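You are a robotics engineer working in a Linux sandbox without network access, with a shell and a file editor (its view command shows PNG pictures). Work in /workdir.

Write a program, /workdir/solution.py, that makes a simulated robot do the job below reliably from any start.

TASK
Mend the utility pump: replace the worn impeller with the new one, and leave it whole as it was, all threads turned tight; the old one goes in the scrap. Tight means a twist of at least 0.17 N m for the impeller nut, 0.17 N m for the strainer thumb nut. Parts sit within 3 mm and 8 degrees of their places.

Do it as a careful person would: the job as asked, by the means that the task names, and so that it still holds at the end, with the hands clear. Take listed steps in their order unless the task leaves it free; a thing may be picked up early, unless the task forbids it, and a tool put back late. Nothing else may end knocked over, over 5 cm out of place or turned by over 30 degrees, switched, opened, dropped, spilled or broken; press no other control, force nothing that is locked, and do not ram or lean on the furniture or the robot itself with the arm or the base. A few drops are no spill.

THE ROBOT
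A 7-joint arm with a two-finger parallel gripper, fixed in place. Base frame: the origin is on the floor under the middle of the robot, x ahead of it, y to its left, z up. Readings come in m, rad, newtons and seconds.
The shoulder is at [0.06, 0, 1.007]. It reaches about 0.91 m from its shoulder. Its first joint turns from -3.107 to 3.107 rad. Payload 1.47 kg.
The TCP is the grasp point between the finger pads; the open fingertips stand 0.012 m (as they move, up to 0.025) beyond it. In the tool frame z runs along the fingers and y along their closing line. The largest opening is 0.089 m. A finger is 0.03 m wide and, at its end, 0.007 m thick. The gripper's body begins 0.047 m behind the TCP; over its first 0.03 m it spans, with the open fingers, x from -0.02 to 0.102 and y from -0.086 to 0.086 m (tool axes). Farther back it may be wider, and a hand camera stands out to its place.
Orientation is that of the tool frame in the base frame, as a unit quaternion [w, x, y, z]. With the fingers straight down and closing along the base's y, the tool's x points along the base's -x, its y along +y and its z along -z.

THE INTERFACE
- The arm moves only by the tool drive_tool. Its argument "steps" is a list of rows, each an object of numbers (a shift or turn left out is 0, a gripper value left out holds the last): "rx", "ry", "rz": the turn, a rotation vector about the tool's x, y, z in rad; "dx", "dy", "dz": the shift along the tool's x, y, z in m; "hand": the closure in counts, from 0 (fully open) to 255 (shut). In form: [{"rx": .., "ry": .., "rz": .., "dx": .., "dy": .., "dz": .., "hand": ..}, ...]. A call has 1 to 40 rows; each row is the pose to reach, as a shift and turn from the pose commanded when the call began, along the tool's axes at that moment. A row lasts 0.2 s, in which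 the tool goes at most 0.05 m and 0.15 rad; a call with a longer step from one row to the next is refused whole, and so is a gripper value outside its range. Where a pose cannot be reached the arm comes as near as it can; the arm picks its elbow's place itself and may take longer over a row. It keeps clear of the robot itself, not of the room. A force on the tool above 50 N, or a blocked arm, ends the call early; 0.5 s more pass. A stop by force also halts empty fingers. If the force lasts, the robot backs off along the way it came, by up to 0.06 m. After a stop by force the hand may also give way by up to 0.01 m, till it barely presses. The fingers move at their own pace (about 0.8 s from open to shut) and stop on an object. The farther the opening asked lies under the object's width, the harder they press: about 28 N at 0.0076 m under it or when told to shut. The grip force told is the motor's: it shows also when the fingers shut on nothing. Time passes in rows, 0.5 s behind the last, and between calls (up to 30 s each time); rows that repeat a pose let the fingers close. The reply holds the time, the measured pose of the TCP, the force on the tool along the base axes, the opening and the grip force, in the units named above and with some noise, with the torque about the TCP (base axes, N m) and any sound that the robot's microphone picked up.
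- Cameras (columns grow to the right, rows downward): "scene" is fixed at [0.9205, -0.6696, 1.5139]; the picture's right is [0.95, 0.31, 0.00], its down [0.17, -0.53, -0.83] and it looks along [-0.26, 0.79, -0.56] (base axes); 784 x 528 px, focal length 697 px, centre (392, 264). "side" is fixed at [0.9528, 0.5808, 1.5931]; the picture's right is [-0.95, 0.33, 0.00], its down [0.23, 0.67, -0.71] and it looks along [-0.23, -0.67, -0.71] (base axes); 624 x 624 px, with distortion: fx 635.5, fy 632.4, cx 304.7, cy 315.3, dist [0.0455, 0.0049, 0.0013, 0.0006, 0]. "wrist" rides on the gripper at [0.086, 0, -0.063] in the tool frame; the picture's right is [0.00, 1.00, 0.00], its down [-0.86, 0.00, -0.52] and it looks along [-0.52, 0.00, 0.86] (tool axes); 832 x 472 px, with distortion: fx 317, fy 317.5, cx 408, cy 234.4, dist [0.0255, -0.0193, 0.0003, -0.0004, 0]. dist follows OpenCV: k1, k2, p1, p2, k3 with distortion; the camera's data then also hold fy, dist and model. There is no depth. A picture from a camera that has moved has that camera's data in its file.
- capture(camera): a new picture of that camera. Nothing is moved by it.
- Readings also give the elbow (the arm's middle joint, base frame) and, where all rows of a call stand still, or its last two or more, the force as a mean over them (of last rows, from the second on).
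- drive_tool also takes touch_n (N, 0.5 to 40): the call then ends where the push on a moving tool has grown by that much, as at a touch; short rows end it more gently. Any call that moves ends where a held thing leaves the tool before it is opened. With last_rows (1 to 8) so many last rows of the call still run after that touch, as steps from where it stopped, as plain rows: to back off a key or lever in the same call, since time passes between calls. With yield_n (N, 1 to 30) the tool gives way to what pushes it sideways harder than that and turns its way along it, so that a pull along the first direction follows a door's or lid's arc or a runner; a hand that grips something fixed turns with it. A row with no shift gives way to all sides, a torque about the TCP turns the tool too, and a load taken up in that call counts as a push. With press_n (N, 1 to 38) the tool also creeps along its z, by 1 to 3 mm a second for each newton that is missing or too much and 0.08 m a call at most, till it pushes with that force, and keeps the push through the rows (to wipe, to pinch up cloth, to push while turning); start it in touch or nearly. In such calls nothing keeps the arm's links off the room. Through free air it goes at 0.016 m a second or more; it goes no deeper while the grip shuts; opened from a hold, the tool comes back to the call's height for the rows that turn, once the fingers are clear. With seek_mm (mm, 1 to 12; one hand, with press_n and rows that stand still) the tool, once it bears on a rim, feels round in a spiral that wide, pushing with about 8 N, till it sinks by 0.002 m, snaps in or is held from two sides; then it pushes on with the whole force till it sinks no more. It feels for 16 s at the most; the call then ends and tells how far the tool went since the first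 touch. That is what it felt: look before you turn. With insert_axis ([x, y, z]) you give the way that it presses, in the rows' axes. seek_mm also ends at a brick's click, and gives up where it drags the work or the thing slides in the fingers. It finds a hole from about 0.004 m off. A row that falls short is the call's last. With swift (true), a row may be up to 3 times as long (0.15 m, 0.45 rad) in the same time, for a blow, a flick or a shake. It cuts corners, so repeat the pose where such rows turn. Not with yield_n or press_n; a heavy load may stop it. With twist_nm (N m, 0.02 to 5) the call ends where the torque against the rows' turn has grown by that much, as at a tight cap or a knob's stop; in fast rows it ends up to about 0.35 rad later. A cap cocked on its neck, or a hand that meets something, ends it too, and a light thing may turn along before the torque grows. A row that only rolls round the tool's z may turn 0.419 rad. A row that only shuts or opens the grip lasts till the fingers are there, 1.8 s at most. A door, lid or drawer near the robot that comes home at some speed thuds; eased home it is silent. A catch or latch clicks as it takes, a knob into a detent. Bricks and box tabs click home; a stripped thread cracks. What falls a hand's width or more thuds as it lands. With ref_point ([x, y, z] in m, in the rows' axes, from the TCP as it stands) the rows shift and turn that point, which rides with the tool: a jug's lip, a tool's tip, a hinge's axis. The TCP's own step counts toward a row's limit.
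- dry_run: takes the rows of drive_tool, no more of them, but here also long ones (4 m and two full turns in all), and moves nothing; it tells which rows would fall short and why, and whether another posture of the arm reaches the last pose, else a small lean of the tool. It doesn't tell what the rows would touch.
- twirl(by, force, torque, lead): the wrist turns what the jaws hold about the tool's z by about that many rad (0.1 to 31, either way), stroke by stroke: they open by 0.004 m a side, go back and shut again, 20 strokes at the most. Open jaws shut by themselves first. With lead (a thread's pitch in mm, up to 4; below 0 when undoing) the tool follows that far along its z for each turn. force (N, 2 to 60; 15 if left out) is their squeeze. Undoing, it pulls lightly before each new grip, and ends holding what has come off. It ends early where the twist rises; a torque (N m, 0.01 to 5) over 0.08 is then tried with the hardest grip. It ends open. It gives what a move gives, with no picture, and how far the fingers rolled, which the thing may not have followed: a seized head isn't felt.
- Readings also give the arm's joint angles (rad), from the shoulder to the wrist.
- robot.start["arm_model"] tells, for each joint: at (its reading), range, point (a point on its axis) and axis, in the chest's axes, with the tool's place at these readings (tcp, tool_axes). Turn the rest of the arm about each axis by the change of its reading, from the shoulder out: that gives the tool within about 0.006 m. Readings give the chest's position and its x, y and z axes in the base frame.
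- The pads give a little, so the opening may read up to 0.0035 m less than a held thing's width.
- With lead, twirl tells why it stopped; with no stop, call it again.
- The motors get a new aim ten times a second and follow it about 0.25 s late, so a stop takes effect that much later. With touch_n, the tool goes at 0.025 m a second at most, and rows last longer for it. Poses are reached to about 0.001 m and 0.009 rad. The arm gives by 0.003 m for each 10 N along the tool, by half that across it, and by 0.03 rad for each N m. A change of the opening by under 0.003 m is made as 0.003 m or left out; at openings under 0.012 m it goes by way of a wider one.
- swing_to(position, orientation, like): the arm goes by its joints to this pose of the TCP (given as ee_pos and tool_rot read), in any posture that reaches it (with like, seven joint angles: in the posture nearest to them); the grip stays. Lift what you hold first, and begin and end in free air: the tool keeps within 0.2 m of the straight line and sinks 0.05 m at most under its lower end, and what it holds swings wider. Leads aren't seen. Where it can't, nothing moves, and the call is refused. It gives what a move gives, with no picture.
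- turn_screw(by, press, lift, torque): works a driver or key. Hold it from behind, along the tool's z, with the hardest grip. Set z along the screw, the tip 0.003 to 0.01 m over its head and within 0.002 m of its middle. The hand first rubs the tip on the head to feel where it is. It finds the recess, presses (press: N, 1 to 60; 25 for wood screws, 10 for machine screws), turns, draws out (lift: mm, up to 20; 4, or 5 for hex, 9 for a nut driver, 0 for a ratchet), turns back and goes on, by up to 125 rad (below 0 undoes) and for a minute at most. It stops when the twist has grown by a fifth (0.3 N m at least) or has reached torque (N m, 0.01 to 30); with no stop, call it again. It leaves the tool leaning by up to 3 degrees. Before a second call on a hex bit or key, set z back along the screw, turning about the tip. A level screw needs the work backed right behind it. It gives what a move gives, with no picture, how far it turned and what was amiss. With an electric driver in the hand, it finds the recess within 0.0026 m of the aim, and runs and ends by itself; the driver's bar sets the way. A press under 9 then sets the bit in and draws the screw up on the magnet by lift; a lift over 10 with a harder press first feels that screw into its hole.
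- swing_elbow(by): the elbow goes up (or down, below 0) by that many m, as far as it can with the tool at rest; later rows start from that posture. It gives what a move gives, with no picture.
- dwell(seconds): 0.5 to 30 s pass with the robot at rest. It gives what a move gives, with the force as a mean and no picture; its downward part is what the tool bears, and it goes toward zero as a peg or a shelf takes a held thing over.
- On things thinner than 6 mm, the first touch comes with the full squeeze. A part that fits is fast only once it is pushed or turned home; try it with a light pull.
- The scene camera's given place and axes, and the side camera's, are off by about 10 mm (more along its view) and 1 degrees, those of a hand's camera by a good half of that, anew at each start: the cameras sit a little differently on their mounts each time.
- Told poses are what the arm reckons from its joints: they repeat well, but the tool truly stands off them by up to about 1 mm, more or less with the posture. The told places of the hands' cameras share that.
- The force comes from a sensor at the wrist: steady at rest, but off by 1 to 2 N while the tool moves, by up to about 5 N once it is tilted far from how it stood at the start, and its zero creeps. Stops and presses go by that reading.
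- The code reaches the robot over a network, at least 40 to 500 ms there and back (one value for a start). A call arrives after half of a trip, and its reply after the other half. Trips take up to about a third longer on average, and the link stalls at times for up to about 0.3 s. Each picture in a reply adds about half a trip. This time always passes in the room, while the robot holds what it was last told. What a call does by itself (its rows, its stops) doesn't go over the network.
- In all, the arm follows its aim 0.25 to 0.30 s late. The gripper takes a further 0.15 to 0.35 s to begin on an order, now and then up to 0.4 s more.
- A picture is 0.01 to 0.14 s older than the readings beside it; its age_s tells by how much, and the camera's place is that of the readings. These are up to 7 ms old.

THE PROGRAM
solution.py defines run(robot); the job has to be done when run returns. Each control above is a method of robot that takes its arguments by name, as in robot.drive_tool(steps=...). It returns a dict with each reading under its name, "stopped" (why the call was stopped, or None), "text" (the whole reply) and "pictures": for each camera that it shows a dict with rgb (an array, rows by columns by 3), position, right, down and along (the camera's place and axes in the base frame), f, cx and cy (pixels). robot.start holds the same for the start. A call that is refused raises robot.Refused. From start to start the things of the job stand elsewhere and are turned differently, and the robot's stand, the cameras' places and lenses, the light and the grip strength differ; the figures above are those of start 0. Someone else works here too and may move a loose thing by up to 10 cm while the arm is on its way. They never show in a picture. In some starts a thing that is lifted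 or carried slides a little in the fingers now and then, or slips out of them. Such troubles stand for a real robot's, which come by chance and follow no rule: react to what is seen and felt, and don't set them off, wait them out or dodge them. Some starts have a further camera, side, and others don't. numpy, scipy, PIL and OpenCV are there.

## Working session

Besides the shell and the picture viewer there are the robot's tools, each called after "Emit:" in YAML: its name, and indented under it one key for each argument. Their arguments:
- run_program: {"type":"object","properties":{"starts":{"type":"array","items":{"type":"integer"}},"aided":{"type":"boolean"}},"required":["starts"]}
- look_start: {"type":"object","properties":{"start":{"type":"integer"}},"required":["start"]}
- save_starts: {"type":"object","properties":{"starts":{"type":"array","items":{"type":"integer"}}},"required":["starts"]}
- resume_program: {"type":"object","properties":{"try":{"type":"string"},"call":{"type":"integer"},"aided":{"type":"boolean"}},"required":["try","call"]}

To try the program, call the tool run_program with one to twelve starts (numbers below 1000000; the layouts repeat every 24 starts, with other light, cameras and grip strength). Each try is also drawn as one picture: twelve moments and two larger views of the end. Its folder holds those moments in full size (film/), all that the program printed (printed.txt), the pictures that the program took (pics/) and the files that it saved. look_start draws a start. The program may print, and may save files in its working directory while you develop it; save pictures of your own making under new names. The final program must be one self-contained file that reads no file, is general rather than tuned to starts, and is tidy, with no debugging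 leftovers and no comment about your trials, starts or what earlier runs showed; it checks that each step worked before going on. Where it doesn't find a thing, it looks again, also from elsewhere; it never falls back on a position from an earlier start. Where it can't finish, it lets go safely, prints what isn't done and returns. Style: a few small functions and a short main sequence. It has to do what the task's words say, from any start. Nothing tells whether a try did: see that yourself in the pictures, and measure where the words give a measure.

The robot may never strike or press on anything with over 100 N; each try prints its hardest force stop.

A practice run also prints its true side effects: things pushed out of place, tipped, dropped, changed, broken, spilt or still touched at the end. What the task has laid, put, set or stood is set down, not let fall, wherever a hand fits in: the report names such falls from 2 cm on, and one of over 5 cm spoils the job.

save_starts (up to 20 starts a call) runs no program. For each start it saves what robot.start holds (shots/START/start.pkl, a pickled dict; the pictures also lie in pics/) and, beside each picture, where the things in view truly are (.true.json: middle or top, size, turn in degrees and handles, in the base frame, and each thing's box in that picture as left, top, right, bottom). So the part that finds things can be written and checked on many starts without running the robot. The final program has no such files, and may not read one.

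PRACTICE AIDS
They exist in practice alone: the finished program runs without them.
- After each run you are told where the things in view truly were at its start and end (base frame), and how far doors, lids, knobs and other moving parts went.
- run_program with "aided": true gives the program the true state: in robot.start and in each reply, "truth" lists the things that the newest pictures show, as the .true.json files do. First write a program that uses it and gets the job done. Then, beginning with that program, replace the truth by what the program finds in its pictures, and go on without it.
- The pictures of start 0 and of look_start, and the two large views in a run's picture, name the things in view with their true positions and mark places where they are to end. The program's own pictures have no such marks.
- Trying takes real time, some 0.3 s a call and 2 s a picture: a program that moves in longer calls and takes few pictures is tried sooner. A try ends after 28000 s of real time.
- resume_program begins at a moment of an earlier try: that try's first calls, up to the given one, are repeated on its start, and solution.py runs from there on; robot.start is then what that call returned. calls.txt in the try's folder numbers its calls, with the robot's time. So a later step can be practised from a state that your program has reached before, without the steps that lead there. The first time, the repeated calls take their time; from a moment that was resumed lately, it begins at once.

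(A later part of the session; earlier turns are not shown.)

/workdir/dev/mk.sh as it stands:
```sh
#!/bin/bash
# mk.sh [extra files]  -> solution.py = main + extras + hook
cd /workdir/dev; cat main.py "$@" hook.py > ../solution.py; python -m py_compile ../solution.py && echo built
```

```bash
cd /workdir; sed -n 420,800p dev/main.py
```

```text
def refine(views, edges, pose, slack, spans=(4, 3, 2)):
    """Moves the pose onto the pictures' edges; slack is how far each of its numbers may be off."""
    ways = np.diag(slack)[np.flatnonzero(slack)]
    step = np.zeros(len(ways))
    for span in spans:
        matches = [match(view, edges, pose + step @ ways, span) for view in views]
        step = settle(lambda x: misfits(views, pose + x @ ways, matches), step)
    return pose + step @ ways


def votes(view, edges, pose, shifts):
    """How well the picture's edges run along the given ones, with the pose moved by each of the shifts."""
    points, _, normals = facing(view, edges, pose)
    if not len(points):
        return np.zeros(len(shifts))
    few = slice(None, None, 1 + len(points) // 45)
    energy, aligned = alignment(view, view.project(on_pose(pose, points[few]) + shifts[:, None]), normals[few])
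    return (aligned / (energy + (1.5 * EDGE_FLOOR) ** 2)).mean(1)


def fit_kind(views, kind, pose, rise):
    """Centres a part's model on the pictures and turns it to match: the agreement and the pose. An overturned part
    gets a little credit, as the edges of its underside are faint."""
    slant = 0.1 * (np.sin(tilt_of(pose)) > 0.01)
    pose = refine(views, kind.rings, pose, [0.003, 0.003, rise, 0, slant, slant])
    if kind.period:
        turned = [pose + make_pose(0 * UP, turn) for turn in np.arange(-kind.period / 2, kind.period / 2, 0.025)]
        pose = max(turned, key=lambda pose: agreement(views, kind.edges[len(kind.rings):], pose))
        pose = refine(views, kind.edges, pose, [0.003, 0.003, rise, 0.03, slant, slant])
    return agreement(views, kind.edges, pose) + 0.08 * (tilt_of(pose) > 2.8), pose


def find(views, kind, feet, yaw, lies=((0, 0),), rise=0.0, count=4):
    """The likeliest (agreement, pose) pairs, best first, for such a part with one of these feet and one of these
    leans. Its height may be off by rise."""
    feet, guesses = feet.reshape(-1, 3), []
    tiles = np.rint((feet - feet.mean(0)) / 0.1) @ [1, 100, 0] if len(feet) else []
    for tile, lean in product(np.unique(tiles), lies):
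        points = feet[tiles == tile]
        middle = points.mean(0)
        score = sum(votes(view, kind.rings, kind.resting(middle, yaw, lean), points - middle) for view in views)
        guesses += [(peak, kind.resting(foot, yaw, lean)) for peak, foot in peaks(points, score, 3, 0.006)]
    fits = [fit_kind(views, kind, pose, rise) for _, pose in best_first(guesses)[:count]]
    return best_first(fits) or [(0.0, None)]


def confirm(view, kind, pose):
    """The part's exact pose if it shows about so, and no other way up fits better; else None."""
    feet = floor_plan(kind.foot(pose), 0.008, 0.0008)
    score, seen = find([view], kind, feet, pose[3], [pose[4:]])[0]
    others = [lean for lean in leans(kind.rests) if abs(np.hypot(*lean) - tilt_of(pose)) > 1]
    rival = find([view], kind, feet, pose[3], others)[0][0]
    return seen if score > max(FAIR_FIT, rival - 0.03) and apart(seen, pose) < 0.005 else None


def find_pump(view, near, reach):
    """The pose of the whole pump, at whatever height it shows, or None."""
    grid = floor_plan(near, reach, 0.0015 + reach / 200)
    feet = np.array([grid + z * UP for z in np.arange(-0.04, 0.041, 0.008)])
    score, pose = find([view], WHOLE_PUMP, feet, near[3], rise=0.01)[0]
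    return pose if score > FAIR_FIT else None


def find_held(view, kind, expected):
    """Where the part sits between the fingers; the expected pose if the picture doesn't tell."""
    slack = [0.002, 0.002, 0.001, 0.03 * bool(kind.period), 0.01, 0.01]
    poses = [refine([view], kind.edges, expected + make_pose(slide * UP), slack, (8, 5, 3, 2))
             for slide in np.arange(-0.009, 0.01, 0.003)]
    scores = [agreement([view], kind.edges, pose) - 8 * np.linalg.norm((pose - expected)[:3]) for pose in poses]
    return poses[np.argmax(scores)] if max(scores) > 0.8 * FAIR_FIT else expected


def find_tray(view, near, reach):
    """The pose of the scrap tray, a rectangle that is red just inside its outline and not outside, or None."""
    grid = floor_plan(near[:3] + TRAY_HEIGHT * UP, reach, 0.002)
    red = (2 * view.colour("red", grid) - view.shows(grid)).astype(np.float32)
    patch, fits = floor_plan(0 * UP, 0.11, 0.002), []
    for yaw in np.arange(0, np.pi, 0.1):
        outside = (abs(in_pose(make_pose(UP, yaw), patch))[..., :2] - TRAY_SIZE / 2).max(-1)
        inner, outer = abs(outside + 0.01) < 0.01, abs(outside - 0.01) < 0.01
        score = cv2.filter2D(red, -1, (inner / inner.sum() - outer / outer.sum()) / 2, borderType=cv2.BORDER_CONSTANT)
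        fits += [(peak, make_pose(at_height(point, near[2]), yaw)) for peak, point in peaks(grid, score, 1, reach)]
    score, pose = best_first(fits)[0]
    return pose if score > 0.6 else None


def pump_guesses(views):
    """Places where the fixed cameras show a black top over a teal body, the likeliest first."""
    grid = floor_plan(at_height(SHOULDER, USUAL_BENCH_HEIGHT), 0.75, 0.01)
    guesses = []
    for view in views:
        front = np.arctan2(view.eye[1] - grid[..., 1], view.eye[0] - grid[..., 0])
        top = [view.colour("black", grid + 0.04 * heading(angle) + 0.165 * UP) for angle in around(9)]
        body = [view.colour("teal", grid + radius * heading(front + angle) + z * UP)
                for radius, z in ((0.069, 0.115), (0.05, 0.075)) for angle in (-1, -0.5, 0, 0.5, 1)]
        score = cv2.GaussianBlur(np.mean(top, 0) * np.mean(body, 0), (0, 0), 1.0)
        score *= abs(apart(grid, SHOULDER) - 0.52) < 0.25
        guesses += peaks(grid, score, 2, 0.15)
    return [point for score, point in best_first(guesses) if score > 0.03]


# ---------------------------------------------------------------- the arm

HAND_TO_TOOL = np.diag([1.0, -1.0, -1.0])


def over(point, yaw):
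    """The hand upright over a point, or leaning outward by as little as brings the point within the arm's reach.
    The yaw is the nearest that the last joint allows."""
    tilts = np.arange(0, 0.6, 0.01)
    out = apart(point, SHOULDER) - 0.076 * np.cos(tilts) - 0.247 * np.sin(tilts)
    up = point[2] - SHOULDER[2] + 0.247 * np.cos(tilts) - 0.076 * np.sin(tilts)
    tilt = tilts[np.maximum(np.hypot(out, up), 0.638).argmin()]
    yaw = azimuth(point) + np.clip(wrap(yaw - azimuth(point)), -WRIST_RANGE, WRIST_RANGE)
    return make_pose(point, yaw, tilt * heading(azimuth(point) - QUARTER))


def tilted(point, yaw, tilt):
    """The hand at a point, tilted about its closing line."""
    return make_pose(point, azimuth(point) + wrap(yaw - azimuth(point)), tilt * heading(yaw - QUARTER))


def raised(pose, z):
    """The same hand pose, but at least this high, and leaning if it takes that to get there."""
    point = at_height(pose, max(z, pose[2]))
    return make_pose(point, pose[3], max(pose, over(point, pose[3]), key=tilt_of)[4:])


def path(start, goal, step):
    """Poses from just after the start to the goal, each no farther from the last than a row may go."""
    way = goal - start
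    count = int(max(np.linalg.norm(way[:3]) / step, (abs(way[3]) + tilt_of(way)) / 0.13)) + 1
    return np.linspace(start, goal, count + 1)[1:]


class Arm:
    """The robot with its latest readings. The hand's yaw runs on past half a turn, as the last joint does."""

    def __init__(self, robot):
        self.robot, self.mount = robot, np.zeros(6)
        self.held, self.load = None, None       # the part in the fingers, and its pose in the hand's frame
        self.note(robot.start)
        camera = robot.start["pictures"]["wrist"]
        self.camera_offset = (camera["position"] - self.pose[:3]) @ camera_axes(camera)

    def note(self, reply):
        turn = Rotation.from_quat(np.roll(reply["tool_rot"], -1)).as_matrix() @ HAND_TO_TOOL
        self.pose = pose_from(reply["ee_pos"], turn)
        by_joints = azimuth(self.pose) - reply["joint angles"][6]
        self.pose[3] = by_joints + wrap(self.pose[3] - by_joints)
        self.width = reply["grip_width"]
        if self.held and self.width < self.held.kind.shut + 0.003:
            self.held = None
            raise Slipped
        return reply

    def look(self):
        picture = self.robot.capture(camera="wrist")["pictures"]["wrist"]
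        picture = dict(picture, position=self.pose[:3] + camera_axes(picture) @ self.camera_offset)
        return View(picture, self.mount, (self.pose, self.width))

    def swing(self, point):
        """Goes over a point with the elbow up and the camera outward."""
        turn = Rotation.from_matrix(turn_of(over(point, azimuth(point))) @ HAND_TO_TOOL)
        self.note(self.robot.swing_to(position=point.tolist(), orientation=np.roll(turn.as_quat(), 1).tolist(),
                                      like=[float(azimuth(point)), 0.1, 0, 1.5, 0, 1.4, 0]))

    def rows(self, poses):
        turns = Rotation.from_matrix([turn_of(self.pose).T @ turn_of(pose) for pose in poses]).as_rotvec()
        steps = np.hstack([in_pose(self.pose, poses[:, :3]) @ HAND_TO_TOOL, turns @ HAND_TO_TOOL])
        return [dict(zip(("dx", "dy", "dz", "rx", "ry", "rz"), step.tolist())) for step in steps]

    def can_reach(self, above, goal):
        poses = np.vstack([np.linspace(raised(self.pose, above[2]), above, 7), np.linspace(above, goal, 4)[1:]])
        return "would fall short" not in self.robot.dry_run(steps=self.rows(poses))

    def drive(self, goal, step, **options):
        """Goes along a straight line as far as the arm reaches; returns why it was stopped, if it was."""
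        poses = path(self.pose, goal, step)
        for first in range(0, len(poses), 20):
            reply = self.note(self.robot.drive_tool(steps=self.rows(poses[first:first + 20]), **options))
            if reply["stopped"] or "short by" in reply["text"]:
                break
        return reply["stopped"]

    def move(self, goal, step=0.04):
        """Goes to a pose through free air, and once more if that ends beside it."""
        for _ in range(2):
            stopped = self.drive(goal, step)
            if stopped:
                raise Unfinished(f"the arm met something ({stopped})")
            if np.linalg.norm((self.pose - goal)[:3]) < 0.003:
                break

    def feel(self, goal):
        """Goes slowly toward the pose; tells whether it touched something on the way."""
        return bool(self.drive(goal, 0.04, touch_n=3.5))

    def rise(self, z):
        if self.pose[2] < z - 0.003:
            self.move(raised(self.pose, z), step=0.02)

    def seek(self):
        self.note(self.robot.drive_tool(steps=[{}] * 3, press_n=8, seek_mm=3))

    def set_fingers(self, width):
        self.held = None
        if abs(width - self.width) > 0.003:
            self.note(self.robot.drive_tool(steps=[{"hand": float(np.clip(255 * (1 - width / 0.0905), 0, 255))}]))

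    def twirl(self, way, **options):
        """Turns a nut on (1) or off (-1) till the wrist reports a stop; returns that report and the turns made."""
        rolled = 0.0
        for _ in range(4):
            reply = self.note(self.robot.twirl(by=31 * way, lead=1000 * THREAD_PITCH * way, force=30, **options))
            rolled += way * reply["fingers rolled"]
            if reply["stopped"]:
                break
        return reply["stopped"] or "", rolled / (2 * np.pi)


def search(arm, near, height, yaw, spot):
    """Looks at a place from one viewpoint after another till spot finds something in the picture."""
    arm.rise(height)
    for aside, higher, turn in VIEWPOINTS:
        arm.move(over(at_height(near, height + higher) + aside * heading(azimuth(near) + QUARTER), yaw + turn))
        found = spot(arm.look())
        if found is not None:
            return found
    return None


# ---------------------------------------------------------------- finding the pump

def spot_pump(arm):
    """Finds the pump roughly: a guess from the fixed cameras, borne out by the wrist camera."""
    cameras = [name for name in arm.robot.start["pictures"] if name != "wrist"]
    for _ in range(2):
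        views = [View(arm.robot.capture(camera=name)["pictures"][name]) for name in cameras]
        ahead = at_height(SHOULDER + 0.5 * heading(azimuth(arm.pose)), USUAL_BENCH_HEIGHT)
        for guess in pump_guesses(views)[:3] + [ahead]:
            near, height = make_pose(guess, azimuth(guess) - QUARTER), guess[2] + 0.37
            arm.swing(at_height(guess, height))
            pump = search(arm, near, height, azimuth(guess), lambda view: find_pump(view, near, 0.15))
            if pump is not None:
                return pump
    raise Unfinished("the pump is not to be seen")


def circle_pump(arm, pump):
    """Pictures of the pump from all round, each with the pose that it shows."""
    sightings = []
    for aside, height, turn in ((0, 0.27, -2.2), (0, 0.24, -1.1), (0.07, 0.27, 0), (0, 0.235, 0),
                                (-0.07, 0.27, 0), (0, 0.24, 1.1), (0, 0.27, 2.2)):
        arm.move(over(on_pose(pump, (aside, 0, height)), azimuth(pump) + turn))
        view = arm.look()
        sightings.append((view, find_pump(view, pump, 0.04)))
    return [(view, pose) for view, pose in sightings if pose is not None]


def feel_height(arm, pump):
    """The pump's pose with its height set right, from a touch on the strainer's handle."""
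    handle = on_pose(pump, (0, 0, PUMP_HEIGHT + FINGER_LENGTH))
    arm.rise(handle[2] + 0.04)
    arm.move(over(handle + 0.04 * UP, pump[3] + QUARTER))
    arm.set_fingers(0.014)
    arm.set_fingers(0)
    if not arm.feel(over(handle - 0.04 * UP, pump[3] + QUARTER)):
        raise Unfinished("the pump is not felt where it was seen")
    pump = pump + make_pose((arm.pose[2] + TOUCH_GIVE - handle[2]) * UP)
    arm.rise(pump[2] + LOOK_HEIGHT)
    return pump


def calibrate(arm, pump):
    """Solves for the pump's pose and the wrist camera's mount, so that all pictures of the pump agree."""
    sightings = circle_pump(arm, pump)
    if len(sightings) < 4:
        raise Unfinished("the pump does not show clearly")
    views, poses = zip(*sightings)
    rough = feel_height(arm, np.median(poses, 0))

    def apply(x):
        arm.mount = x[:6] * [0.005, 0.005, 0.015, 0.01, 0.01, 0.01]
        for view in views:
            view.set_mount(arm.mount)
        return rough + make_pose((0.01 * x[6], 0.01 * x[7], 0), 0.05 * x[8])

    x = np.zeros(9)
    for _ in range(5):
        matches = [match(view, WHOLE_PUMP.edges, pose, 2) for view, pose in zip(views, poses)]
        x = settle(lambda x: misfits(views, apply(x), matches), x)
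        poses = [apply(x)] * len(views)
    if agreement(views, WHOLE_PUMP.edges, poses[0]) < FAIR_FIT:
        raise Unfinished("the pictures of the pump do not agree")
    return poses[0]


# ---------------------------------------------------------------- the bench

@dataclass
class Bench:
    """What is known of the work place."""
    pump: np.ndarray
    tray: np.ndarray = None
    parts: list = field(default_factory=list)
    views: list = field(default_factory=list)
    clutter: list = field(default_factory=list)     # (pose, solids) of unknown things that were felt
    blocked: list = field(default_factory=list)     # grips that the hand could not get to

    def pose(self, point):
        return make_pose(on_pose(self.pump, point), self.pump[3])

    def inset(self, points):
        """How far points lie inside the bench's near edges."""
        return (in_pose(self.pump, points[..., :3])[..., :2] - BENCH_CORNER).min(-1)


class Relief:
    """A map of how high things stand on the bench, but for one part."""

    def __init__(self, bench, but):
        self.pump, self.grid = bench.pump, on_pose(bench.pump, floor_plan(0 * UP, MAP_REACH, MAP_CELL))
        self.heights, self.grown = self.grid[..., 2].copy(), {}
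        parts = [(part.pose, part.kind) for part in bench.parts if part is not but]
        things = [(bench.pump, PUMP_SOLIDS), *[(bench.tray, TRAY_SOLIDS)] * (bench.tray is not None), *bench.clutter]
        for pose, solids in things:
            for top, inside in self.covered(pose, solids):
                self.heights[inside] = top
        for pose, kind in parts:
            for top, inside in self.covered(make_pose(kind.foot(pose)), kind.solids):
                self.heights[inside] = np.maximum(self.heights[inside], top)

    def covered(self, pose, solids):
        local = in_pose(pose, self.grid)
        for x, y, half_x, half_y, radius, top in solids:
            beyond = np.maximum(abs(local[..., 0] - x) - half_x, 0), np.maximum(abs(local[..., 1] - y) - half_y, 0)
            yield pose[2] + top, np.hypot(*beyond) <= radius

    def at(self, points, margin=0.0):
        """The greatest height within the margin of each point."""
        if margin not in self.grown:
            disc = apart(floor_plan(0 * UP, margin, MAP_CELL), UP) < margin + MAP_CELL / 2
            self.grown[margin] = cv2.dilate(self.heights, disc.astype(np.uint8))
        cells = np.rint((in_pose(self.pump, points)[..., :2] + MAP_REACH) / MAP_CELL).astype(int)
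        return self.grown[margin][tuple(np.moveaxis(cells.clip(0, len(self.heights) - 1), -1, 0)[::-1])]

    def crowding(self, points):
        """A cost for coming down with these points of the hand: high where they would hit, low where they pass near."""
        depths = [max((self.at(points, margin) - points[:, 2]).max(), 0) for margin in (0.0025, 0.0075, 0.015)]
        return np.power(np.array(depths) / 0.01, 0.25) @ [4, 0.4, 0.1]


def free_spots(bench, part):
    """The best places for a part: bare bench, in easy reach, with room for the hand. Small parts, which may roll,
    stay near their seats and far from the bench's edges."""
    radius, relief = part.kind.radius, Relief(bench, part)
    grid, free = relief.grid, relief.heights < bench.pump[2] + 0.002
    for other in bench.parts:
        if other is not part and other.spot is not None:
            free &= apart(grid, other.spot) > other.kind.radius
    gap = MAP_CELL * cv2.distanceTransform(free.astype(np.uint8), cv2.DIST_L2, 5) - radius
    bare = cv2.blur(np.max([view.colour("wood", grid) for view in bench.views], 0), (int(2 * radius / MAP_CELL) + 5,) * 2)
    reach, inset, from_pump = abs(apart(grid, SHOULDER) - 0.48), bench.inset(grid), apart(grid, bench.pump)
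    merit = 0.4 * bare + 10 * np.minimum(gap, 0.035) + 8 * np.minimum(from_pump, 0.16) - 2 * np.maximum(reach, 0.13)
    if QUARTER in part.kind.rests:
        merit += 3 * np.minimum(inset, 0.2) - 2 * from_pump - 0.5 * apart(grid, part.seat)
    else:
        merit += 3 * np.minimum(from_pump, 0.25) - 1.5 * from_pump - 0.3 * apart(grid, bench.pose((-0.2, -0.1, 0)))
    allowed = (gap > 0.008) & (reach < 0.2) & (inset > radius + 0.015) & (from_pump > 0.14)
    if not allowed.any():
        raise Unfinished(f"there is no room on the bench for the {part.name}")
    return [make_pose(spot, bench.pump[3]) for _, spot in peaks(grid, np.where(allowed, merit, -np.inf), 6, 0.04)]


def route(arm, relief, goal):
    """The hand's pose over the goal, as low as it can get there with the hand and its load clear of everything."""
    points = hand_points(arm.width)
    if arm.held:
```

```bash
cd /workdir; sed -n 800,1173p dev/main.py
```

```text
    if arm.held:
        edges = arm.held.kind.edges[:, :3]
        points = np.vstack([points, on_pose(arm.load, edges), on_pose(arm.load, edges * [1, 1, 0])])
    swept = np.array([on_pose(pose * [1, 1, 0, 1, 1, 1], points) for pose in path(arm.pose, goal, 0.01)])
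    floor = np.maximum(relief.at(swept, 0.015), relief.pump[2] + STRAINER.height)
    return raised(goal, (floor - swept[..., 2]).max() + 0.018)


def travel(arm, relief, goal):
    above = route(arm, relief, goal)
    arm.rise(above[2])
    arm.move(above)


# ---------------------------------------------------------------- finding loose things

def locate_tray(arm, bench):
    near = bench.pose((0.2, -0.03, 0)) if bench.tray is None else bench.tray
    tray = search(arm, near, near[2] + LOOK_HEIGHT + 0.03, azimuth(near), lambda view: find_tray(view, near, 0.35))
    if tray is None:
        raise Unfinished("the scrap tray is not to be seen")
    bench.tray = tray
    return make_pose(tray[:3] + TRAY_FLOOR * UP, bench.pump[3])


def look_at(arm, relief, place, yaw, height=LOOK_HEIGHT):
    travel(arm, relief, over(at_height(place, max(relief.pump[2] + height, place[2] + 0.1)), yaw))
    return arm.look()


def footholds(bench, relief, near, reach, cell):
    """Points around a place on which something may lie."""
    feet = floor_plan(near, reach, cell).reshape(-1, 3)
    feet[:, 2] = relief.at(feet)
    return feet[(bench.inset(feet) > -0.01) & (apart(feet, SHOULDER) < 0.85)]


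def unclaimed(bench, part, fits):
    """The fits, best first, but for those that lie on another known part with a rim of the same size."""
    alike = [other.kind.centre(other.pose) for other in bench.parts if other is not part
             and any(abs(radius - part.kind.radius) < 0.002 for *_, radius, _ in other.kind.solids)]
    return best_first([(score, pose) for score, pose in fits if pose is not None
                       and all(np.linalg.norm(part.kind.centre(pose) - centre) > 0.012 for centre in alike)])


def inspect(arm, bench, relief, part, near):
    """Looks closely at a place from three sides, for the part lying flat or leaning on something: the best fits."""
    kind, yaw = part.kind, part.pose[3]
    views = [look_at(arm, relief, near, azimuth(near, bench.pump) + turn, 0.1) for turn in (-1.4, 0, 1.4)]
    feet = footholds(bench, relief, near, 0.024, 0.0015)
    flat = find(views, kind, feet, yaw, leans(kind.rests), count=6)
    feet = np.vstack([feet * [1, 1, 0] + z * UP for z in near[2] + np.arange(-0.036, 0.04, 0.004)])
    feet = feet[feet[:, 2] > bench.pump[2] - 0.003]
    loose = find(views, kind, feet, yaw, leans(kind.rests + kind.slants), rise=0.004, count=8)
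    return unclaimed(bench, part, flat + [(score - 0.05, pose) for score, pose in loose])


def suspects(arm, bench, relief, part):
    """Places where a missing part may lie: what looks like it near where it was, then all round the pump."""
    kind, last = part.kind, part.kind.foot(part.pose)
    places = [on_pose(bench.pump, reach * side) for reach in (0.16, 0.32) for side in heading(around(7))]
    places = [place for place in places if bench.inset(place) > 0 and 0.25 < apart(place, SHOULDER) < 0.78]
    doubtful = []
    for place in [last, *sorted([*places, on_pose(bench.pump, 0.15 * UP)], key=lambda place: apart(place, last))]:
        view = look_at(arm, relief, place, azimuth(place, bench.pump))
        feet = footholds(bench, relief, place, 0.149, 0.0017)
        fits = unclaimed(bench, part, find([view], kind, feet, part.pose[3], leans(kind.rests), count=12))
        yield from (kind.foot(pose) for score, pose in fits if score > GOOD_FIT + 0.1)
        if place is last:
            yield last
        doubtful += fits
    yield from (kind.foot(pose) for score, pose in best_first(doubtful)[:40] if score > FAIR_FIT)


def hunt(arm, bench, relief, part):
    """Inspects one suspect after another till the part fits well at one; failing that, a fair fit will do."""
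    arm.set_fingers(WIDE_OPEN)
    tried, best = [], ((FAIR_FIT + GOOD_FIT) / 2, None)
    for near in suspects(arm, bench, relief, part):
        if all(apart(near, place) > 0.015 for place in tried):
            tried.append(near)
            best = best_first([best, *inspect(arm, bench, relief, part, near)])[0]
            if best[0] > GOOD_FIT:
                break
    if best[1] is None:
        raise Unfinished(f"the {part.name} is not to be seen")
    return best[1]


def locate(arm, bench, part):
    """Finds a part where it was left, or else wherever it has got to."""
    relief = Relief(bench, part)
    pose = confirm(look_at(arm, relief, part.pose, part.pose[3] + QUARTER), part.kind, part.pose)
    part.pose = hunt(arm, bench, relief, part) if pose is None else pose


def is_seen(arm, bench, kind, pose):
    """Tells whether such a part shows at this pose on the pump."""
    def spot(view):
        seen = confirm(view, kind, pose)
        return seen if seen is not None and apart(seen, pose) < 0.0025 else None

    return search(arm, pose, bench.pump[2] + LOOK_HEIGHT + 0.015, pose[3] + QUARTER, spot) is not None


def survey(arm, pump):
    """Looks over the bench, finds the tray and the new impeller, and keeps a place free for each cover."""
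    bench = Bench(pump)
    covers = [Part(name, kind, bench.pose(seat), bench.pose(seat)) for name, kind, seat in COVERS]
    worn = Part("worn impeller", IMPELLER, bench.pose(IMPELLER_SEAT), bench.pose(IMPELLER_SEAT))
    new = Part("new impeller", IMPELLER, bench.pose(IMPELLER_SEAT), bench.pose((0.15, -0.12, 0)))
    bench.parts = [*covers, worn, new]
    arm.set_fingers(WIDE_OPEN)
    for point in ((-0.19, 0.05, 0.33), (0.08, -0.13, 0.33)):
        arm.move(over(on_pose(pump, point), pump[3] + QUARTER))
        bench.views.append(arm.look())
    locate_tray(arm, bench)
    locate(arm, bench, new)
    for part in sorted(covers[:-1], key=lambda part: -part.kind.radius):
        part.spot = free_spots(bench, part)[0]
    return bench


# ---------------------------------------------------------------- choosing a grip

# regrip is None if the part can go straight to its place, else the hand's tilt for setting it down on the way.
Grip = namedtuple("Grip", "cost pose regrip", defaults=[None])


def turns(period):
    return wrap(around(round(2 * np.pi / period) if period else 24))


def square_grips(kind, pose, period):
    """Grips along the part's axis that lie a period apart."""
    point = on_pose(pose, kind.hold * UP)
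    return [Grip(0.03 * abs(turn), make_pose(point, tilted(point, pose[3] + QUARTER + turn, 0)[3], pose[4:]))
            for turn in turns(period)]


def pad_depth(tilt, pad_point=None):
    """How far a point of the finger pad lies under the TCP when the hand is tilted; by default its lowest corner."""
    across, along = (-FINGER_HALF_WIDTH * np.sign(tilt), FINGER_LENGTH) if pad_point is None else pad_point
    return along * np.cos(tilt) - across * np.sin(tilt)


def righting(kind, tipped, tilt, pad_point):
    """The cost and the hand's tilt for setting a part down so that it comes to rest as near upright as may be."""
    results = abs(wrap(tipped + HAND_TILTS - tilt))
    choices = []
    for rest in kind.rests:
        miss = abs(results - rest)
        fall = pad_depth(HAND_TILTS) - pad_depth(HAND_TILTS, pad_point) - kind.half_height(results)
        costs = 1 + rest / QUARTER + miss + 40 * np.maximum(fall, 0) + 5 * (miss > (0.2 if rest else 0.55))
        choices += zip(costs, HAND_TILTS)
    return min(choices)


def corner_grips(kind, pose):
    """Grips with a corner of the fingertips and the hand tilted, for a part that has fallen over or is hard to reach."""
    axis, level = turn_of(pose)[:, 2], np.sin(tilt_of(pose)) < 0.1
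    lowest = kind.hold - FINGER_LENGTH
    middle = kind.half_height(tilt_of(pose)) + lowest / 2
    yaws = pose[3] + QUARTER + turns(kind.period) if level else azimuth(axis, UP) + turns(0)
    for yaw, tilt, corner in product(yaws, HAND_TILTS, (-1, 1)):
        tip = np.array([corner * FINGER_HALF_WIDTH, FINGER_LENGTH])
        inward = np.array([-corner, -1])
        inset = (pad_depth(tilt) + lowest - middle - pad_depth(tilt, tip)) / pad_depth(tilt, inward)
        if inset > 0.0035 and pad_depth(tilt, inward) < -0.5:
            across, along = pad_point = tip + min(inset, 0.012) * inward
            point = kind.foot(pose) + (middle + pad_depth(tilt, pad_point)) * UP
            point -= (across * np.cos(tilt) + along * np.sin(tilt)) * heading(yaw)
            cost, regrip = righting(kind, np.arctan2(-axis @ heading(yaw), axis[2]), tilt, pad_point)
            askew = abs(axis @ heading(yaw + QUARTER)) > 0.15
            yield Grip(3.5 if askew else cost + 0.1 * abs(tilt), tilted(point, yaw, tilt), tilt if askew else regrip)


def grips(part):
    """All the ways to take a part as it lies."""
    kind, pose = part.kind, part.pose
    if part.seated:
        return square_grips(kind, pose, 2 * np.pi)
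    upright, rolls = tilt_of(pose) < 0.1, QUARTER in kind.rests
    return [*square_grips(kind, pose, kind.period) * int(upright or not rolls),
            *(corner_grips(kind, pose) if upright or rolls else ())]


def choose(arm, bench, relief, part, options):
    """Of these grips, the cheapest that leaves the hand room and that the arm can reach."""
    points = hand_points(part.kind.opening)

    def cost(grip):
        failed = sum(distance(grip.pose, pose) < 0.6 for pose in bench.blocked)
        return grip.cost + relief.crowding(on_pose(grip.pose, points)) + 3 * failed

    for grip in sorted(options, key=cost)[:200]:
        if arm.can_reach(route(arm, relief, grip.pose), grip.pose):
            return grip
    raise Unfinished(f"the {part.name} is out of reach")


# ---------------------------------------------------------------- handling the parts

def reach_for(arm, bench, part):
    """Brings the open fingers down around a part, looking at a loose one on the way. Returns the grip, or None if
    the part has moved or something is in the way."""
    relief = Relief(bench, part)
    grip = choose(arm, bench, relief, part, grips(part))
    arm.set_fingers(part.kind.opening)
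    travel(arm, relief, raised(grip.pose, grip.pose[2] + 0.07))
    for above in (0,) if part.seated else (0.07, 0.025, 0):
        touched = arm.feel(raised(grip.pose, grip.pose[2] + above))
        pose = confirm(arm.look(), part.kind, part.pose) if above else part.pose
        if pose is None or (touched and arm.pose[2] > grip.pose[2] + 0.003):
            bench.blocked.append(grip.pose)
            return None
        part.pose, chosen = pose, grip.pose
        grip = min(grips(part), key=lambda grip: distance(grip.pose, chosen))
    return grip


def take(arm, part, grip):
    """Grips the part that the fingers stand around, unscrewing it if need be; tells whether it is well held."""
    kind = part.kind
    if kind.threaded and part.seated:
        arm.twirl(-1)
    else:
        arm.set_fingers(kind.shut)
    if arm.width < kind.shut + 0.003 or (grip.regrip is None and abs(arm.width - kind.width) > 0.003):
        arm.set_fingers(kind.opening)
        return False
    arm.held, arm.load = part, relative(grip.pose, part.pose)
    return True


def landing(arm, place, yaw, tilt):
    """The hand's pose at which the held part stands on a place, or the fingertips all but touch it."""
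    hand = tilted(place, yaw, tilt)
    hand[:3] += place[:3] - arm.held.kind.foot(absolute(hand, arm.load))
    hand[2] = max(hand[2], place[2] + pad_depth(tilt) + 0.001)
    return hand


def set_down(arm, bench, part, places, tilt=0.0):
    """Lowers the held part onto the best of the places till something bears it at the expected height, and lets go."""
    kind = part.kind
    for leeway in (0.009, 0.013, 0.022, 0.022):
        options = [Grip(0.15 * rank + 0.03 * abs(turn), landing(arm, place, place[3] + QUARTER + turn, tilt))
                   for (rank, place), turn in product(enumerate(places()), turns(0))]
        relief = Relief(bench, part)
        rest = choose(arm, bench, relief, part, options).pose
        lying = absolute(rest, arm.load)
        foot = at_height(kind.foot(lying), relief.at(kind.foot(lying)))
        travel(arm, relief, rest)
        if arm.pose[2] > rest[2] + 0.06:
            arm.move(raised(rest, rest[2] + 0.055))
        if arm.feel(rest - make_pose(0.012 * UP)) and arm.pose[2] < rest[2] + leeway:
            break
        bench.clutter.append((make_pose(foot), [(0, 0, 0, 0, kind.radius, max(arm.pose[2] - rest[2], 0.005))]))
    else:
        raise Unfinished(f"nothing bears the {part.name} where it should")
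    settled = min(kind.rests, key=lambda rest: abs(rest - tilt_of(lying)))
    part.pose = kind.resting(foot, lying[3], settled * heading(azimuth(lying[4:], UP)))
    arm.set_fingers(kind.opening)
    arm.rise(rest[2] + 0.07)


def check_place(arm, bench, part):
    """Looks where the part that was just set down lies."""
    seen = confirm(arm.look(), part.kind, part.pose)
    if seen is None:
        locate(arm, bench, part)
    else:
        part.pose = seen


def park(arm, bench, part):
    """Sets the held part aside: the impeller's nut on the pump's flange close by, all else on the bench."""
    close_by = [bench.pose(FLANGE_SPOT)] * int(part.kind is IMPELLER_NUT and apart(arm.pose, bench.pump) < 0.07)
    set_down(arm, bench, part, lambda: [close_by.pop()] if close_by else free_spots(bench, part))
    check_place(arm, bench, part)
    part.spot = None
    return not part.seated


def scrap(arm, bench, part):
    """Sets the held part down in the scrap tray, and looks whether it lies there."""
    set_down(arm, bench, part, lambda: [locate_tray(arm, bench)])
    check_place(arm, bench, part)
    return apart(part.pose, locate_tray(arm, bench)) < 0.035


def insert(arm, bench, part):
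    """Lowers the held part into its seat, or a nut onto the start of its thread; tells whether it went in."""
    kind, entry = part.kind, part.seat[:3] + THREAD_LENGTH * part.kind.threaded * UP
    travel(arm, Relief(bench, part), over(entry + (kind.hold + 0.025) * UP, part.seat[3] + QUARTER))
    held = find_held(arm.look(), kind, make_pose(arm.pose[:3] - kind.hold * UP, arm.pose[3] - QUARTER))
    goal = over(entry + arm.pose[:3] - held[:3], arm.pose[3] + wrap(part.seat[3] - held[3]))
    goal[2] = max(goal[2], entry[2] + fingertip(arm.width))
    arm.move(raised(goal, arm.pose[2]))
    for attempt in range(5):
        if attempt % 3 == 2:
            arm.seek()
        else:
            arm.feel(over(at_height(arm.pose if attempt > 2 else goal, goal[2] - 0.005), goal[3]))
        if arm.pose[2] < goal[2] + 0.003:
            return apart(arm.pose, goal) < 0.005
    return False


def tighten(arm, part):
    """Runs a nut down its thread; tells whether it came tight, and only after the thread's whole length."""
    arm.move(over(part.seat[:3] + (THREAD_LENGTH + part.kind.hold + 0.001) * UP, arm.pose[3]))
    report, rolled = arm.twirl(1, torque=TIGHT)
    return "torque asked" in report and rolled > THREAD_LENGTH / THREAD_PITCH - 2


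def fit(arm, bench, part):
    """Puts the held part into the pump. One that doesn't go in is set aside, to be taken afresh."""
    if not insert(arm, bench, part):
        park(arm, bench, part)
        return False
    part.pose = part.seat
    arm.set_fingers(part.kind.opening)
    return (not part.kind.threaded or tighten(arm, part)) and is_seen(arm, bench, part.kind, part.seat)


def handle(arm, bench, put, part):
    """Takes a part from wherever it is and puts it where it belongs, afresh each time that fails. A part that lies
    badly is first set down on free bench, the right way up or nearer to it."""
    for attempt in range(ATTEMPTS):
        if attempt or not part.seated:
            locate(arm, bench, part)
        try:
            grip = reach_for(arm, bench, part)
            if grip is None or not take(arm, part, grip):
                continue
            if grip.regrip is not None:
                set_down(arm, bench, part, lambda: free_spots(bench, part), grip.regrip)
            elif put(arm, bench, part):
                return
        except Slipped:
            if apart(arm.pose, part.pose) > 0.01 or not part.seated:
                below = at_height(arm.pose, Relief(bench, part).at(arm.pose[:3]))
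                part.pose = make_pose(below, arm.pose[3] - QUARTER)
            arm.set_fingers(part.kind.opening)
    raise Unfinished(f"the {part.name} would not go where it belongs")


def withdraw(arm, bench):
    """Sets down whatever is still held, and takes the hand well clear."""
    with suppress(Unfinished, Slipped, arm.robot.Refused):
        if arm.held:
            park(arm, bench, arm.held)
    with suppress(Unfinished, Slipped, arm.robot.Refused):
        arm.rise(USUAL_BENCH_HEIGHT + 0.35)


def run(robot):
    arm, bench, steps = Arm(robot), None, None
    try:
        bench = survey(arm, calibrate(arm, spot_pump(arm)))
        *covers, worn, new = bench.parts
        steps = [(park, part) for part in covers] + [(scrap, worn)] + [(fit, part) for part in (new, *covers[::-1])]
        while steps:
            handle(arm, bench, *steps[0])
            steps.pop(0)
        if not is_seen(arm, bench, WHOLE_PUMP, bench.pump):
            raise Unfinished("the pump does not look whole")
        print("The pump is mended and the worn impeller is in the scrap tray.")
    except (Unfinished, robot.Refused) as trouble:
        left = "the whole job" if steps is None else ", ".join(f"{put.__name__} the {part.name}" for put, part in steps)
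        print(f"Stopped, because {trouble}. Not done: {left or 'the last check'}.")
    withdraw(arm, bench)
```

```bash
cd /workdir; cat dev/hook.py; cat mk.sh; cat dev/lg.sh; cat dev/exp_base.py; ls; ls dev
```

```text
# ---------------------------------------------------------------- dev hook
import pickle as _pk, sys as _sys, time as _time
_NOTES = []
class _Spy:
    def __init__(s, robot):
        s._r = robot; s.start = robot.start; s.Refused = robot.Refused; s.n = 0; s.truth = robot.start.get('truth'); s.log = open('log.txt', 'w'); s.meta = {}
        s.last = robot.start; s.part = ''
        _pk.dump(dict(robot.start), open('start.pkl', 'wb'))
    def say(s, text, loud=False):
        s.log.write('# %d %s\n' % (s.n, text)); s.log.flush()
        if loud: _NOTES.append('%d %s' % (s.n, text))
    def __getattr__(s, name):
        f = getattr(s._r, name)
        def call(**kw):
            fr = _sys._getframe(1); who = []; part = ''
            while fr and fr.f_code.co_name not in ('run', '<module>'):
                who.append(fr.f_code.co_name)
                p = fr.f_locals.get('part')
                if p is not None and not part: part = getattr(p, 'name', '')
                fr = fr.f_back
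            who = [w for w in who if not w.startswith(('<', '_'))]; s.part = part
            r = f(**kw); s.n += 1
            if 'ee_pos' in r: s.last = r
            L = [l for l in r['text'].split('\n') if not l.startswith(('chest', 'elbow', 'truth', 'joints allow', 'mean force'))]
            txt = ' | '.join(L).replace('wrist_', '').replace("; the commanded pose now lies on the row's line, as far along as the tool got", '')
            a = {k: v for k, v in kw.items() if k not in ('steps', 'orientation', 'like')}
            s.log.write('%d %s [%s] %s %s :: %s\n' % (s.n, name, part, '<'.join(who[:5]), a or '', txt if name != 'capture' else '')); s.log.flush()
            for word in ('left the tool', 'heard', 'short', 'reach', 'hold nothing'):
                if word in txt and name not in ('capture', 'dry_run'): _NOTES.append('%d %s: %s %s' % (s.n, word, part, who[2:4])); break
            if 'seek_mm' in kw: _NOTES.append('%d seek %s' % (s.n, part))
            if name == 'capture':
                if r.get('truth') is not None: s.truth = r['truth']
                pic = dict(r['pictures'][kw['camera']]); rgb = pic.pop('rgb')
                cv2.imwrite('p%03d.png' % s.n, rgb[..., ::-1])
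                s.meta[s.n] = dict(pic=pic, cam=kw['camera'], truth=r.get('truth'), who=who, part=part, read={k: s.last[k] for k in ('ee_pos', 'tool_rot', 'grip_width', 'grip_force', 't', 'joint angles')})
                _pk.dump(s.meta, open('meta.pkl', 'wb'))
            return r
        return call
def _mm(p): return None if p is None else np.round(np.asarray(p) * 1000, 1).tolist()
def _ps(p): return None if p is None else '%s y%.0f t%.0f@%.0f' % (_mm(p[:3]), np.degrees(p[3]), np.degrees(tilt_of(p)), np.degrees(np.arctan2(p[5], p[4])) - 90)
def _wrap(name, after):
    f = globals()[name]
    def _g(*a, **k):
        r = f(*a, **k); after(r, *a, **k); return r
    _g.__name__ = name
    globals()[name] = _g
def _true(kind, pose):
    T = [(np.array(t['centre']) - kind.centre(pose), t['tilt']) for t in SPY.truth or [] if 'centre' in t and 'tilt' in t]
    if T: d, t = min(T, key=lambda d: np.linalg.norm(d[0])); return 'true-est %s tilt %s' % (_mm(d), t)
    return ''
_LAST = []
def _keep(r, *a, **k): _LAST[:] = _LAST[-3:] + [r[0]]
_wrap('find', _keep)
def _fs(n): return ' / '.join('%.2f %s' % (s, _ps(p)) for s, p in _LAST[-n:])
_wrap('calibrate', lambda r, arm, p: SPY.say('pump %s mount %s' % (_mm(r), _mm(arm.mount))))
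_wrap('find_held', lambda r, v, kind, e: SPY.say('held %s agr %.2f %s' % (_mm(r - e), agreement([v], kind.edges, r), _true(kind, r))))
_wrap('confirm', lambda r, v, kind, p: SPY.say('confirm %s at %s :: %s %s' % ('NONE' if r is None else 'ok', _ps(p), _fs(2), _true(kind, p if r is None else r))))
_wrap('inspect', lambda r, arm, b, rel, part, near: SPY.say('inspect %s %.2f at %s -> %s :: %s %s' % (part.name, r[0][0] if r else 0, _mm(near), _ps(r[0][1]) if r else None, _fs(2), _true(part.kind, r[0][1] if r else make_pose(near))), True))
_wrap('choose', lambda r, arm, b, rel, part, o: SPY.say('choose %s cost %.2f crowd %.2f %s regrip %s' % (part.name, r.cost, rel.crowding(on_pose(r.pose, hand_points(part.kind.opening))), _ps(r.pose), r.regrip and round(np.degrees(r.regrip))), r.regrip is not None))
for _n in ('reach_for', 'take', 'insert', 'tighten', 'is_seen', 'park', 'scrap'):
    _wrap(_n, lambda r, *a, _n=_n: r or SPY.say('%s FALSE %s' % (_n, SPY.part), True))
_run = run
def run(robot):
    global SPY
    SPY = _Spy(robot); t0 = _time.time()
    try: _run(SPY)
    finally: print('; '.join(n.split(' at ')[0].split(' cost')[0] for n in _NOTES)[:700]); print('real %.0f s, cpu %.0f s' % (_time.time() - t0, _time.process_time()))
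#!/bin/bash
# lg.sh run from to [width]
awk -v a=$2 -v b=$3 '{n=($1=="#")?$2:$1} n>=a && n<=b' runs/$1/log.txt | grep -v ' capture \| dry_run ' | sed 's/joint angles: \[[^]]*\]//; s/tool_rot: \[[^]]*\]//; s/drive_tool/dt/; s/|  |/|/g; s/the force on the tool changed by as much as was asked/touch/; s/grip_//g; s/ee_pos: //; s/torque: \[[^]]*\] |//; s/drive<//; s/<handle//; s/; the commanded pose is now the measured one//; s/{.touch_n.: 3.5}//' | cut -c1-${4:-250}

# ---------------------------------------------------------------- experiment helpers
import pickle, re
def resumed(robot, run):
    robot.start = pickle.load(open(f'/workdir/runs/{run}/start.pkl', 'rb')); arm = Arm(robot)
    arm.note(robot.drive_tool(steps=[{}]))
    for l in open(f'/workdir/runs/{run}/log.txt'):
        m = re.match(r'# \d+ pump (\[.*?\]) mount (\[.*?\])', l)
        if m: arm.mount = np.array(eval(m[2])) / 1000; return arm, np.array(eval(m[1])) / 1000
def tip_over(arm, bench, part):
    """turns it a quarter further from upright"""
    real = globals()['grips']
    def forced(part):
        axis = turn_of(part.pose)[:, 2]
        return [Grip(0, g.pose, np.radians(-26)) for g in corner_grips(part.kind, part.pose)
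                if turn_of(g.pose)[2, 0] > 0.85 and (axis[2] > .9 or axis @ heading(g.pose[3]) > 0.98)]
    globals()['grips'] = forced
    try: grip = reach_for(arm, bench, part)
    finally: globals()['grips'] = real
    if grip and take(arm, part, grip): set_down(arm, bench, part, lambda: free_spots(bench, part), grip.regrip)
    locate(arm, bench, part)
__pycache__
dev
pics
runs
shots
solution.py
start0
anom.py
cal2.py
collect.py
dbg.py
e1.py
e2.py
e3.py
e4.py
e5.py
e6.py
e7.py
exp1.py
exp_base.py
geo.py
hook.py
ins.py
lg.sh
lib0.py
main.py
main_v1.py
main_v2.py
mk.sh
mounts.pkl
mounts2.pkl
rp.py
slides.py
slips.py
t_abs.py
t_cal.py
t_col.py
t_conf.py
t_corner.py
t_dim.py
t_dim2.py
t_find.py
t_guess.py
t_hand.py
t_hunt.py
t_inv.py
t_inv2.py
t_plan.py
t_pump.py
t_side.py
tl.py
v_core.pycat: mk.sh: No such file or directory
```

```bash
cd /workdir; cat dev/mk.sh; ls runs | tail -30; tail -5 runs/017_start34/log.txt | cut -c1-400; grep -n "choose\|^# " runs/017_start34/log.txt | tail -20 | cut -c1-250
```

```text
#!/bin/bash
# mk.sh [extra files]  -> solution.py = main + extras + hook
cd /workdir/dev; cat main.py "$@" hook.py > ../solution.py; python -m py_compile ../solution.py && echo built
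011_start5
011_start7
012_start1
013_start24
013_start27
013_start28
013_start29
013_start30
013_start31
013_start34
013_start37
013_start38
013_start39
013_start41
013_start45
014_start24
015_start24
016_start24
017_start27
017_start28
017_start29
017_start32
017_start33
017_start34
017_start35
017_start36
017_start38
017_start41
017_start42
017_start46
210 drive_tool [worn impeller] set_fingers<set_down<park<withdraw  :: t: 869.5 | ee_pos: [0.4396, 0.4778, 0.7808] | tool_rot: [0.0, 0.925, 0.38, 0.0] | force: [-0.1, -0.2, 0.1] | torque: [0.02, 0.0, 0.01] | grip_width: 0.0384 | grip_force: 0.2 | joint angles: [0.642, 0.721, 0.318, 1.604, -0.278, 0.86, 0.288]
211 drive_tool [worn impeller] drive<move<rise<set_down<park  :: t: 870.9 | ee_pos: [0.4395, 0.4775, 0.8513] | tool_rot: [0.0, 0.925, 0.38, 0.001] | force: [-0.5, -0.7, -0.2] | torque: [0.09, -0.07, 0.01] | grip_width: 0.0384 | grip_force: 0.1 | joint angles: [0.625, 0.611, 0.347, 1.569, -0.234, 1.002, 0.26]
212 capture [worn impeller] look<check_place<park<withdraw {'camera': 'wrist'} :: 
# 212 confirm ok at [439.7, 477.3, 739.5] y-45 t0@-90 :: 0.73 [439.4, 478.2, 739.5] y-45 t0@-90 / 0.00 None true-est [-0.4, -0.2, 0.5] tilt 0
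213 drive_tool [] drive<move<rise<withdraw  :: t: 874.3 | ee_pos: [0.441, 0.4769, 1.0899] | tool_rot: [0.0, 0.925, 0.38, 0.001] | force: [0.0, -1.0, 0.0] | torque: [0.14, 0.01, 0.01] | grip_width: 0.0384 | grip_force: 0.0 | joint angles: [0.7, 0.583, 0.365, 0.911, -0.199, 1.676, 0.206]
218:189 dry_run [worn impeller] can_reach<choose<set_down<scrap<handle  :: would fall short: row 9, 10 (row 9: the arm is stretched; short by 0.012 m and 0.017 rad; no clear posture reaches the last pose from here; it does with the tool turned by [0.
219:190 dry_run [worn impeller] can_reach<choose<set_down<scrap<handle  :: would fall short: row 9, 10 (row 9: the arm is stretched; short by 0.012 m and 0.017 rad; no clear posture reaches the last pose from here; it does with the tool turned by [0.
220:191 dry_run [worn impeller] can_reach<choose<set_down<scrap<handle  :: would fall short: row 9, 10 (row 9: the arm is stretched; short by 0.012 m and 0.017 rad; no clear posture reaches the last pose from here; it does with the tool turned by [0.
221:192 dry_run [worn impeller] can_reach<choose<set_down<scrap<handle  :: would fall short: row 9, 10 (row 9: the arm is stretched; short by 0.012 m and 0.017 rad; no clear posture reaches the last pose from here; it does with the tool turned by [0.
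222:193 dry_run [worn impeller] can_reach<choose<set_down<scrap<handle  :: would fall short: row 9, 10 (row 9: the arm is stretched; short by 0.012 m and 0.017 rad; no clear posture reaches the last pose from here; it does with the tool turned by [0.
223:194 dry_run [worn impeller] can_reach<choose<set_down<scrap<handle  :: would fall short: row 9, 10 (row 9: the arm is stretched; short by 0.012 m and 0.017 rad; no clear posture reaches the last pose from here; it does with the tool turned by [0.
224:195 dry_run [worn impeller] can_reach<choose<set_down<scrap<handle  :: would fall short: row 9, 10 (row 9: the arm is stretched; short by 0.011 m and 0.017 rad; no clear posture reaches the last pose from here; it does with the tool turned by [0.
225:196 dry_run [worn impeller] can_reach<choose<set_down<scrap<handle  :: would fall short: row 9, 10 (row 9: the arm is stretched; short by 0.021 m and 0.035 rad; no clear posture reaches the last pose from here; it does with the tool turned by [0.
226:197 dry_run [worn impeller] can_reach<choose<set_down<scrap<handle  :: would fall short: row 6, 7, 8, 9, 10 (row 6: joint 7 at its end (1 is at the shoulder); short by 0.002 m and 0.785 rad; no clear posture reaches the last pose from here; it do
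227:198 dry_run [worn impeller] can_reach<choose<set_down<scrap<handle  :: would fall short: row 7, 8, 9, 10 (row 7: joint 7 at its end (1 is at the shoulder); short by 0.002 m and 0.628 rad; no clear posture reaches the last pose from here; it does 
228:199 dry_run [worn impeller] can_reach<choose<set_down<scrap<handle  :: would fall short: row 9, 10 (row 9: the arm is stretched; short by 0.021 m and 0.035 rad; no clear posture reaches the last pose from here; it does with the tool turned by [0.
229:200 dry_run [worn impeller] can_reach<choose<set_down<scrap<handle  :: would fall short: row 9, 10 (row 9: the arm is stretched; short by 0.017 m and 0.035 rad; no clear posture reaches the last pose from here; it does with the tool turned by [0.
230:201 dry_run [worn impeller] can_reach<choose<set_down<scrap<handle  :: would fall short: row 9, 10 (row 9: the arm is stretched; short by 0.019 m and 0.035 rad; no clear posture reaches the last pose from here; it does with the tool turned by [0.
231:202 dry_run [worn impeller] can_reach<choose<set_down<scrap<handle  :: would fall short: row 9, 10 (row 9: the arm is stretched; short by 0.019 m and 0.035 rad; no clear posture reaches the last pose from here; it does with the tool turned by [0.
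232:203 dry_run [worn impeller] can_reach<choose<set_down<scrap<handle  :: would fall short: row 9, 10 (row 9: the arm is stretched; short by 0.011 m and 0.017 rad; no clear posture reaches the last pose from here; it does with the tool turned by [0.
233:204 dry_run [worn impeller] can_reach<choose<set_down<scrap<handle  :: would fall short: row 9, 10 (row 9: the arm is stretched; short by 0.011 m and 0.017 rad; no clear posture reaches the last pose from here; it does with the tool turned by [0.
234:205 dry_run [worn impeller] can_reach<choose<set_down<scrap<handle  :: would fall short: row 9, 10 (row 9: the arm is stretched; short by 0.021 m and 0.035 rad; no clear posture reaches the last pose from here; it does with the tool turned by [0.
235:206 dry_run [worn impeller] can_reach<choose<set_down<park<withdraw  :: every row is in reach
236:# 206 choose worn impeller cost 0.00 crowd 0.00 [439.7, 477.3, 781.0] y45 t0@-90 regrip None
243:# 212 confirm ok at [439.7, 477.3, 739.5] y-45 t0@-90 :: 0.73 [439.4, 478.2, 739.5] y-45 t0@-90 / 0.00 None true-est [-0.4, -0.2, 0.5] tilt 0
```

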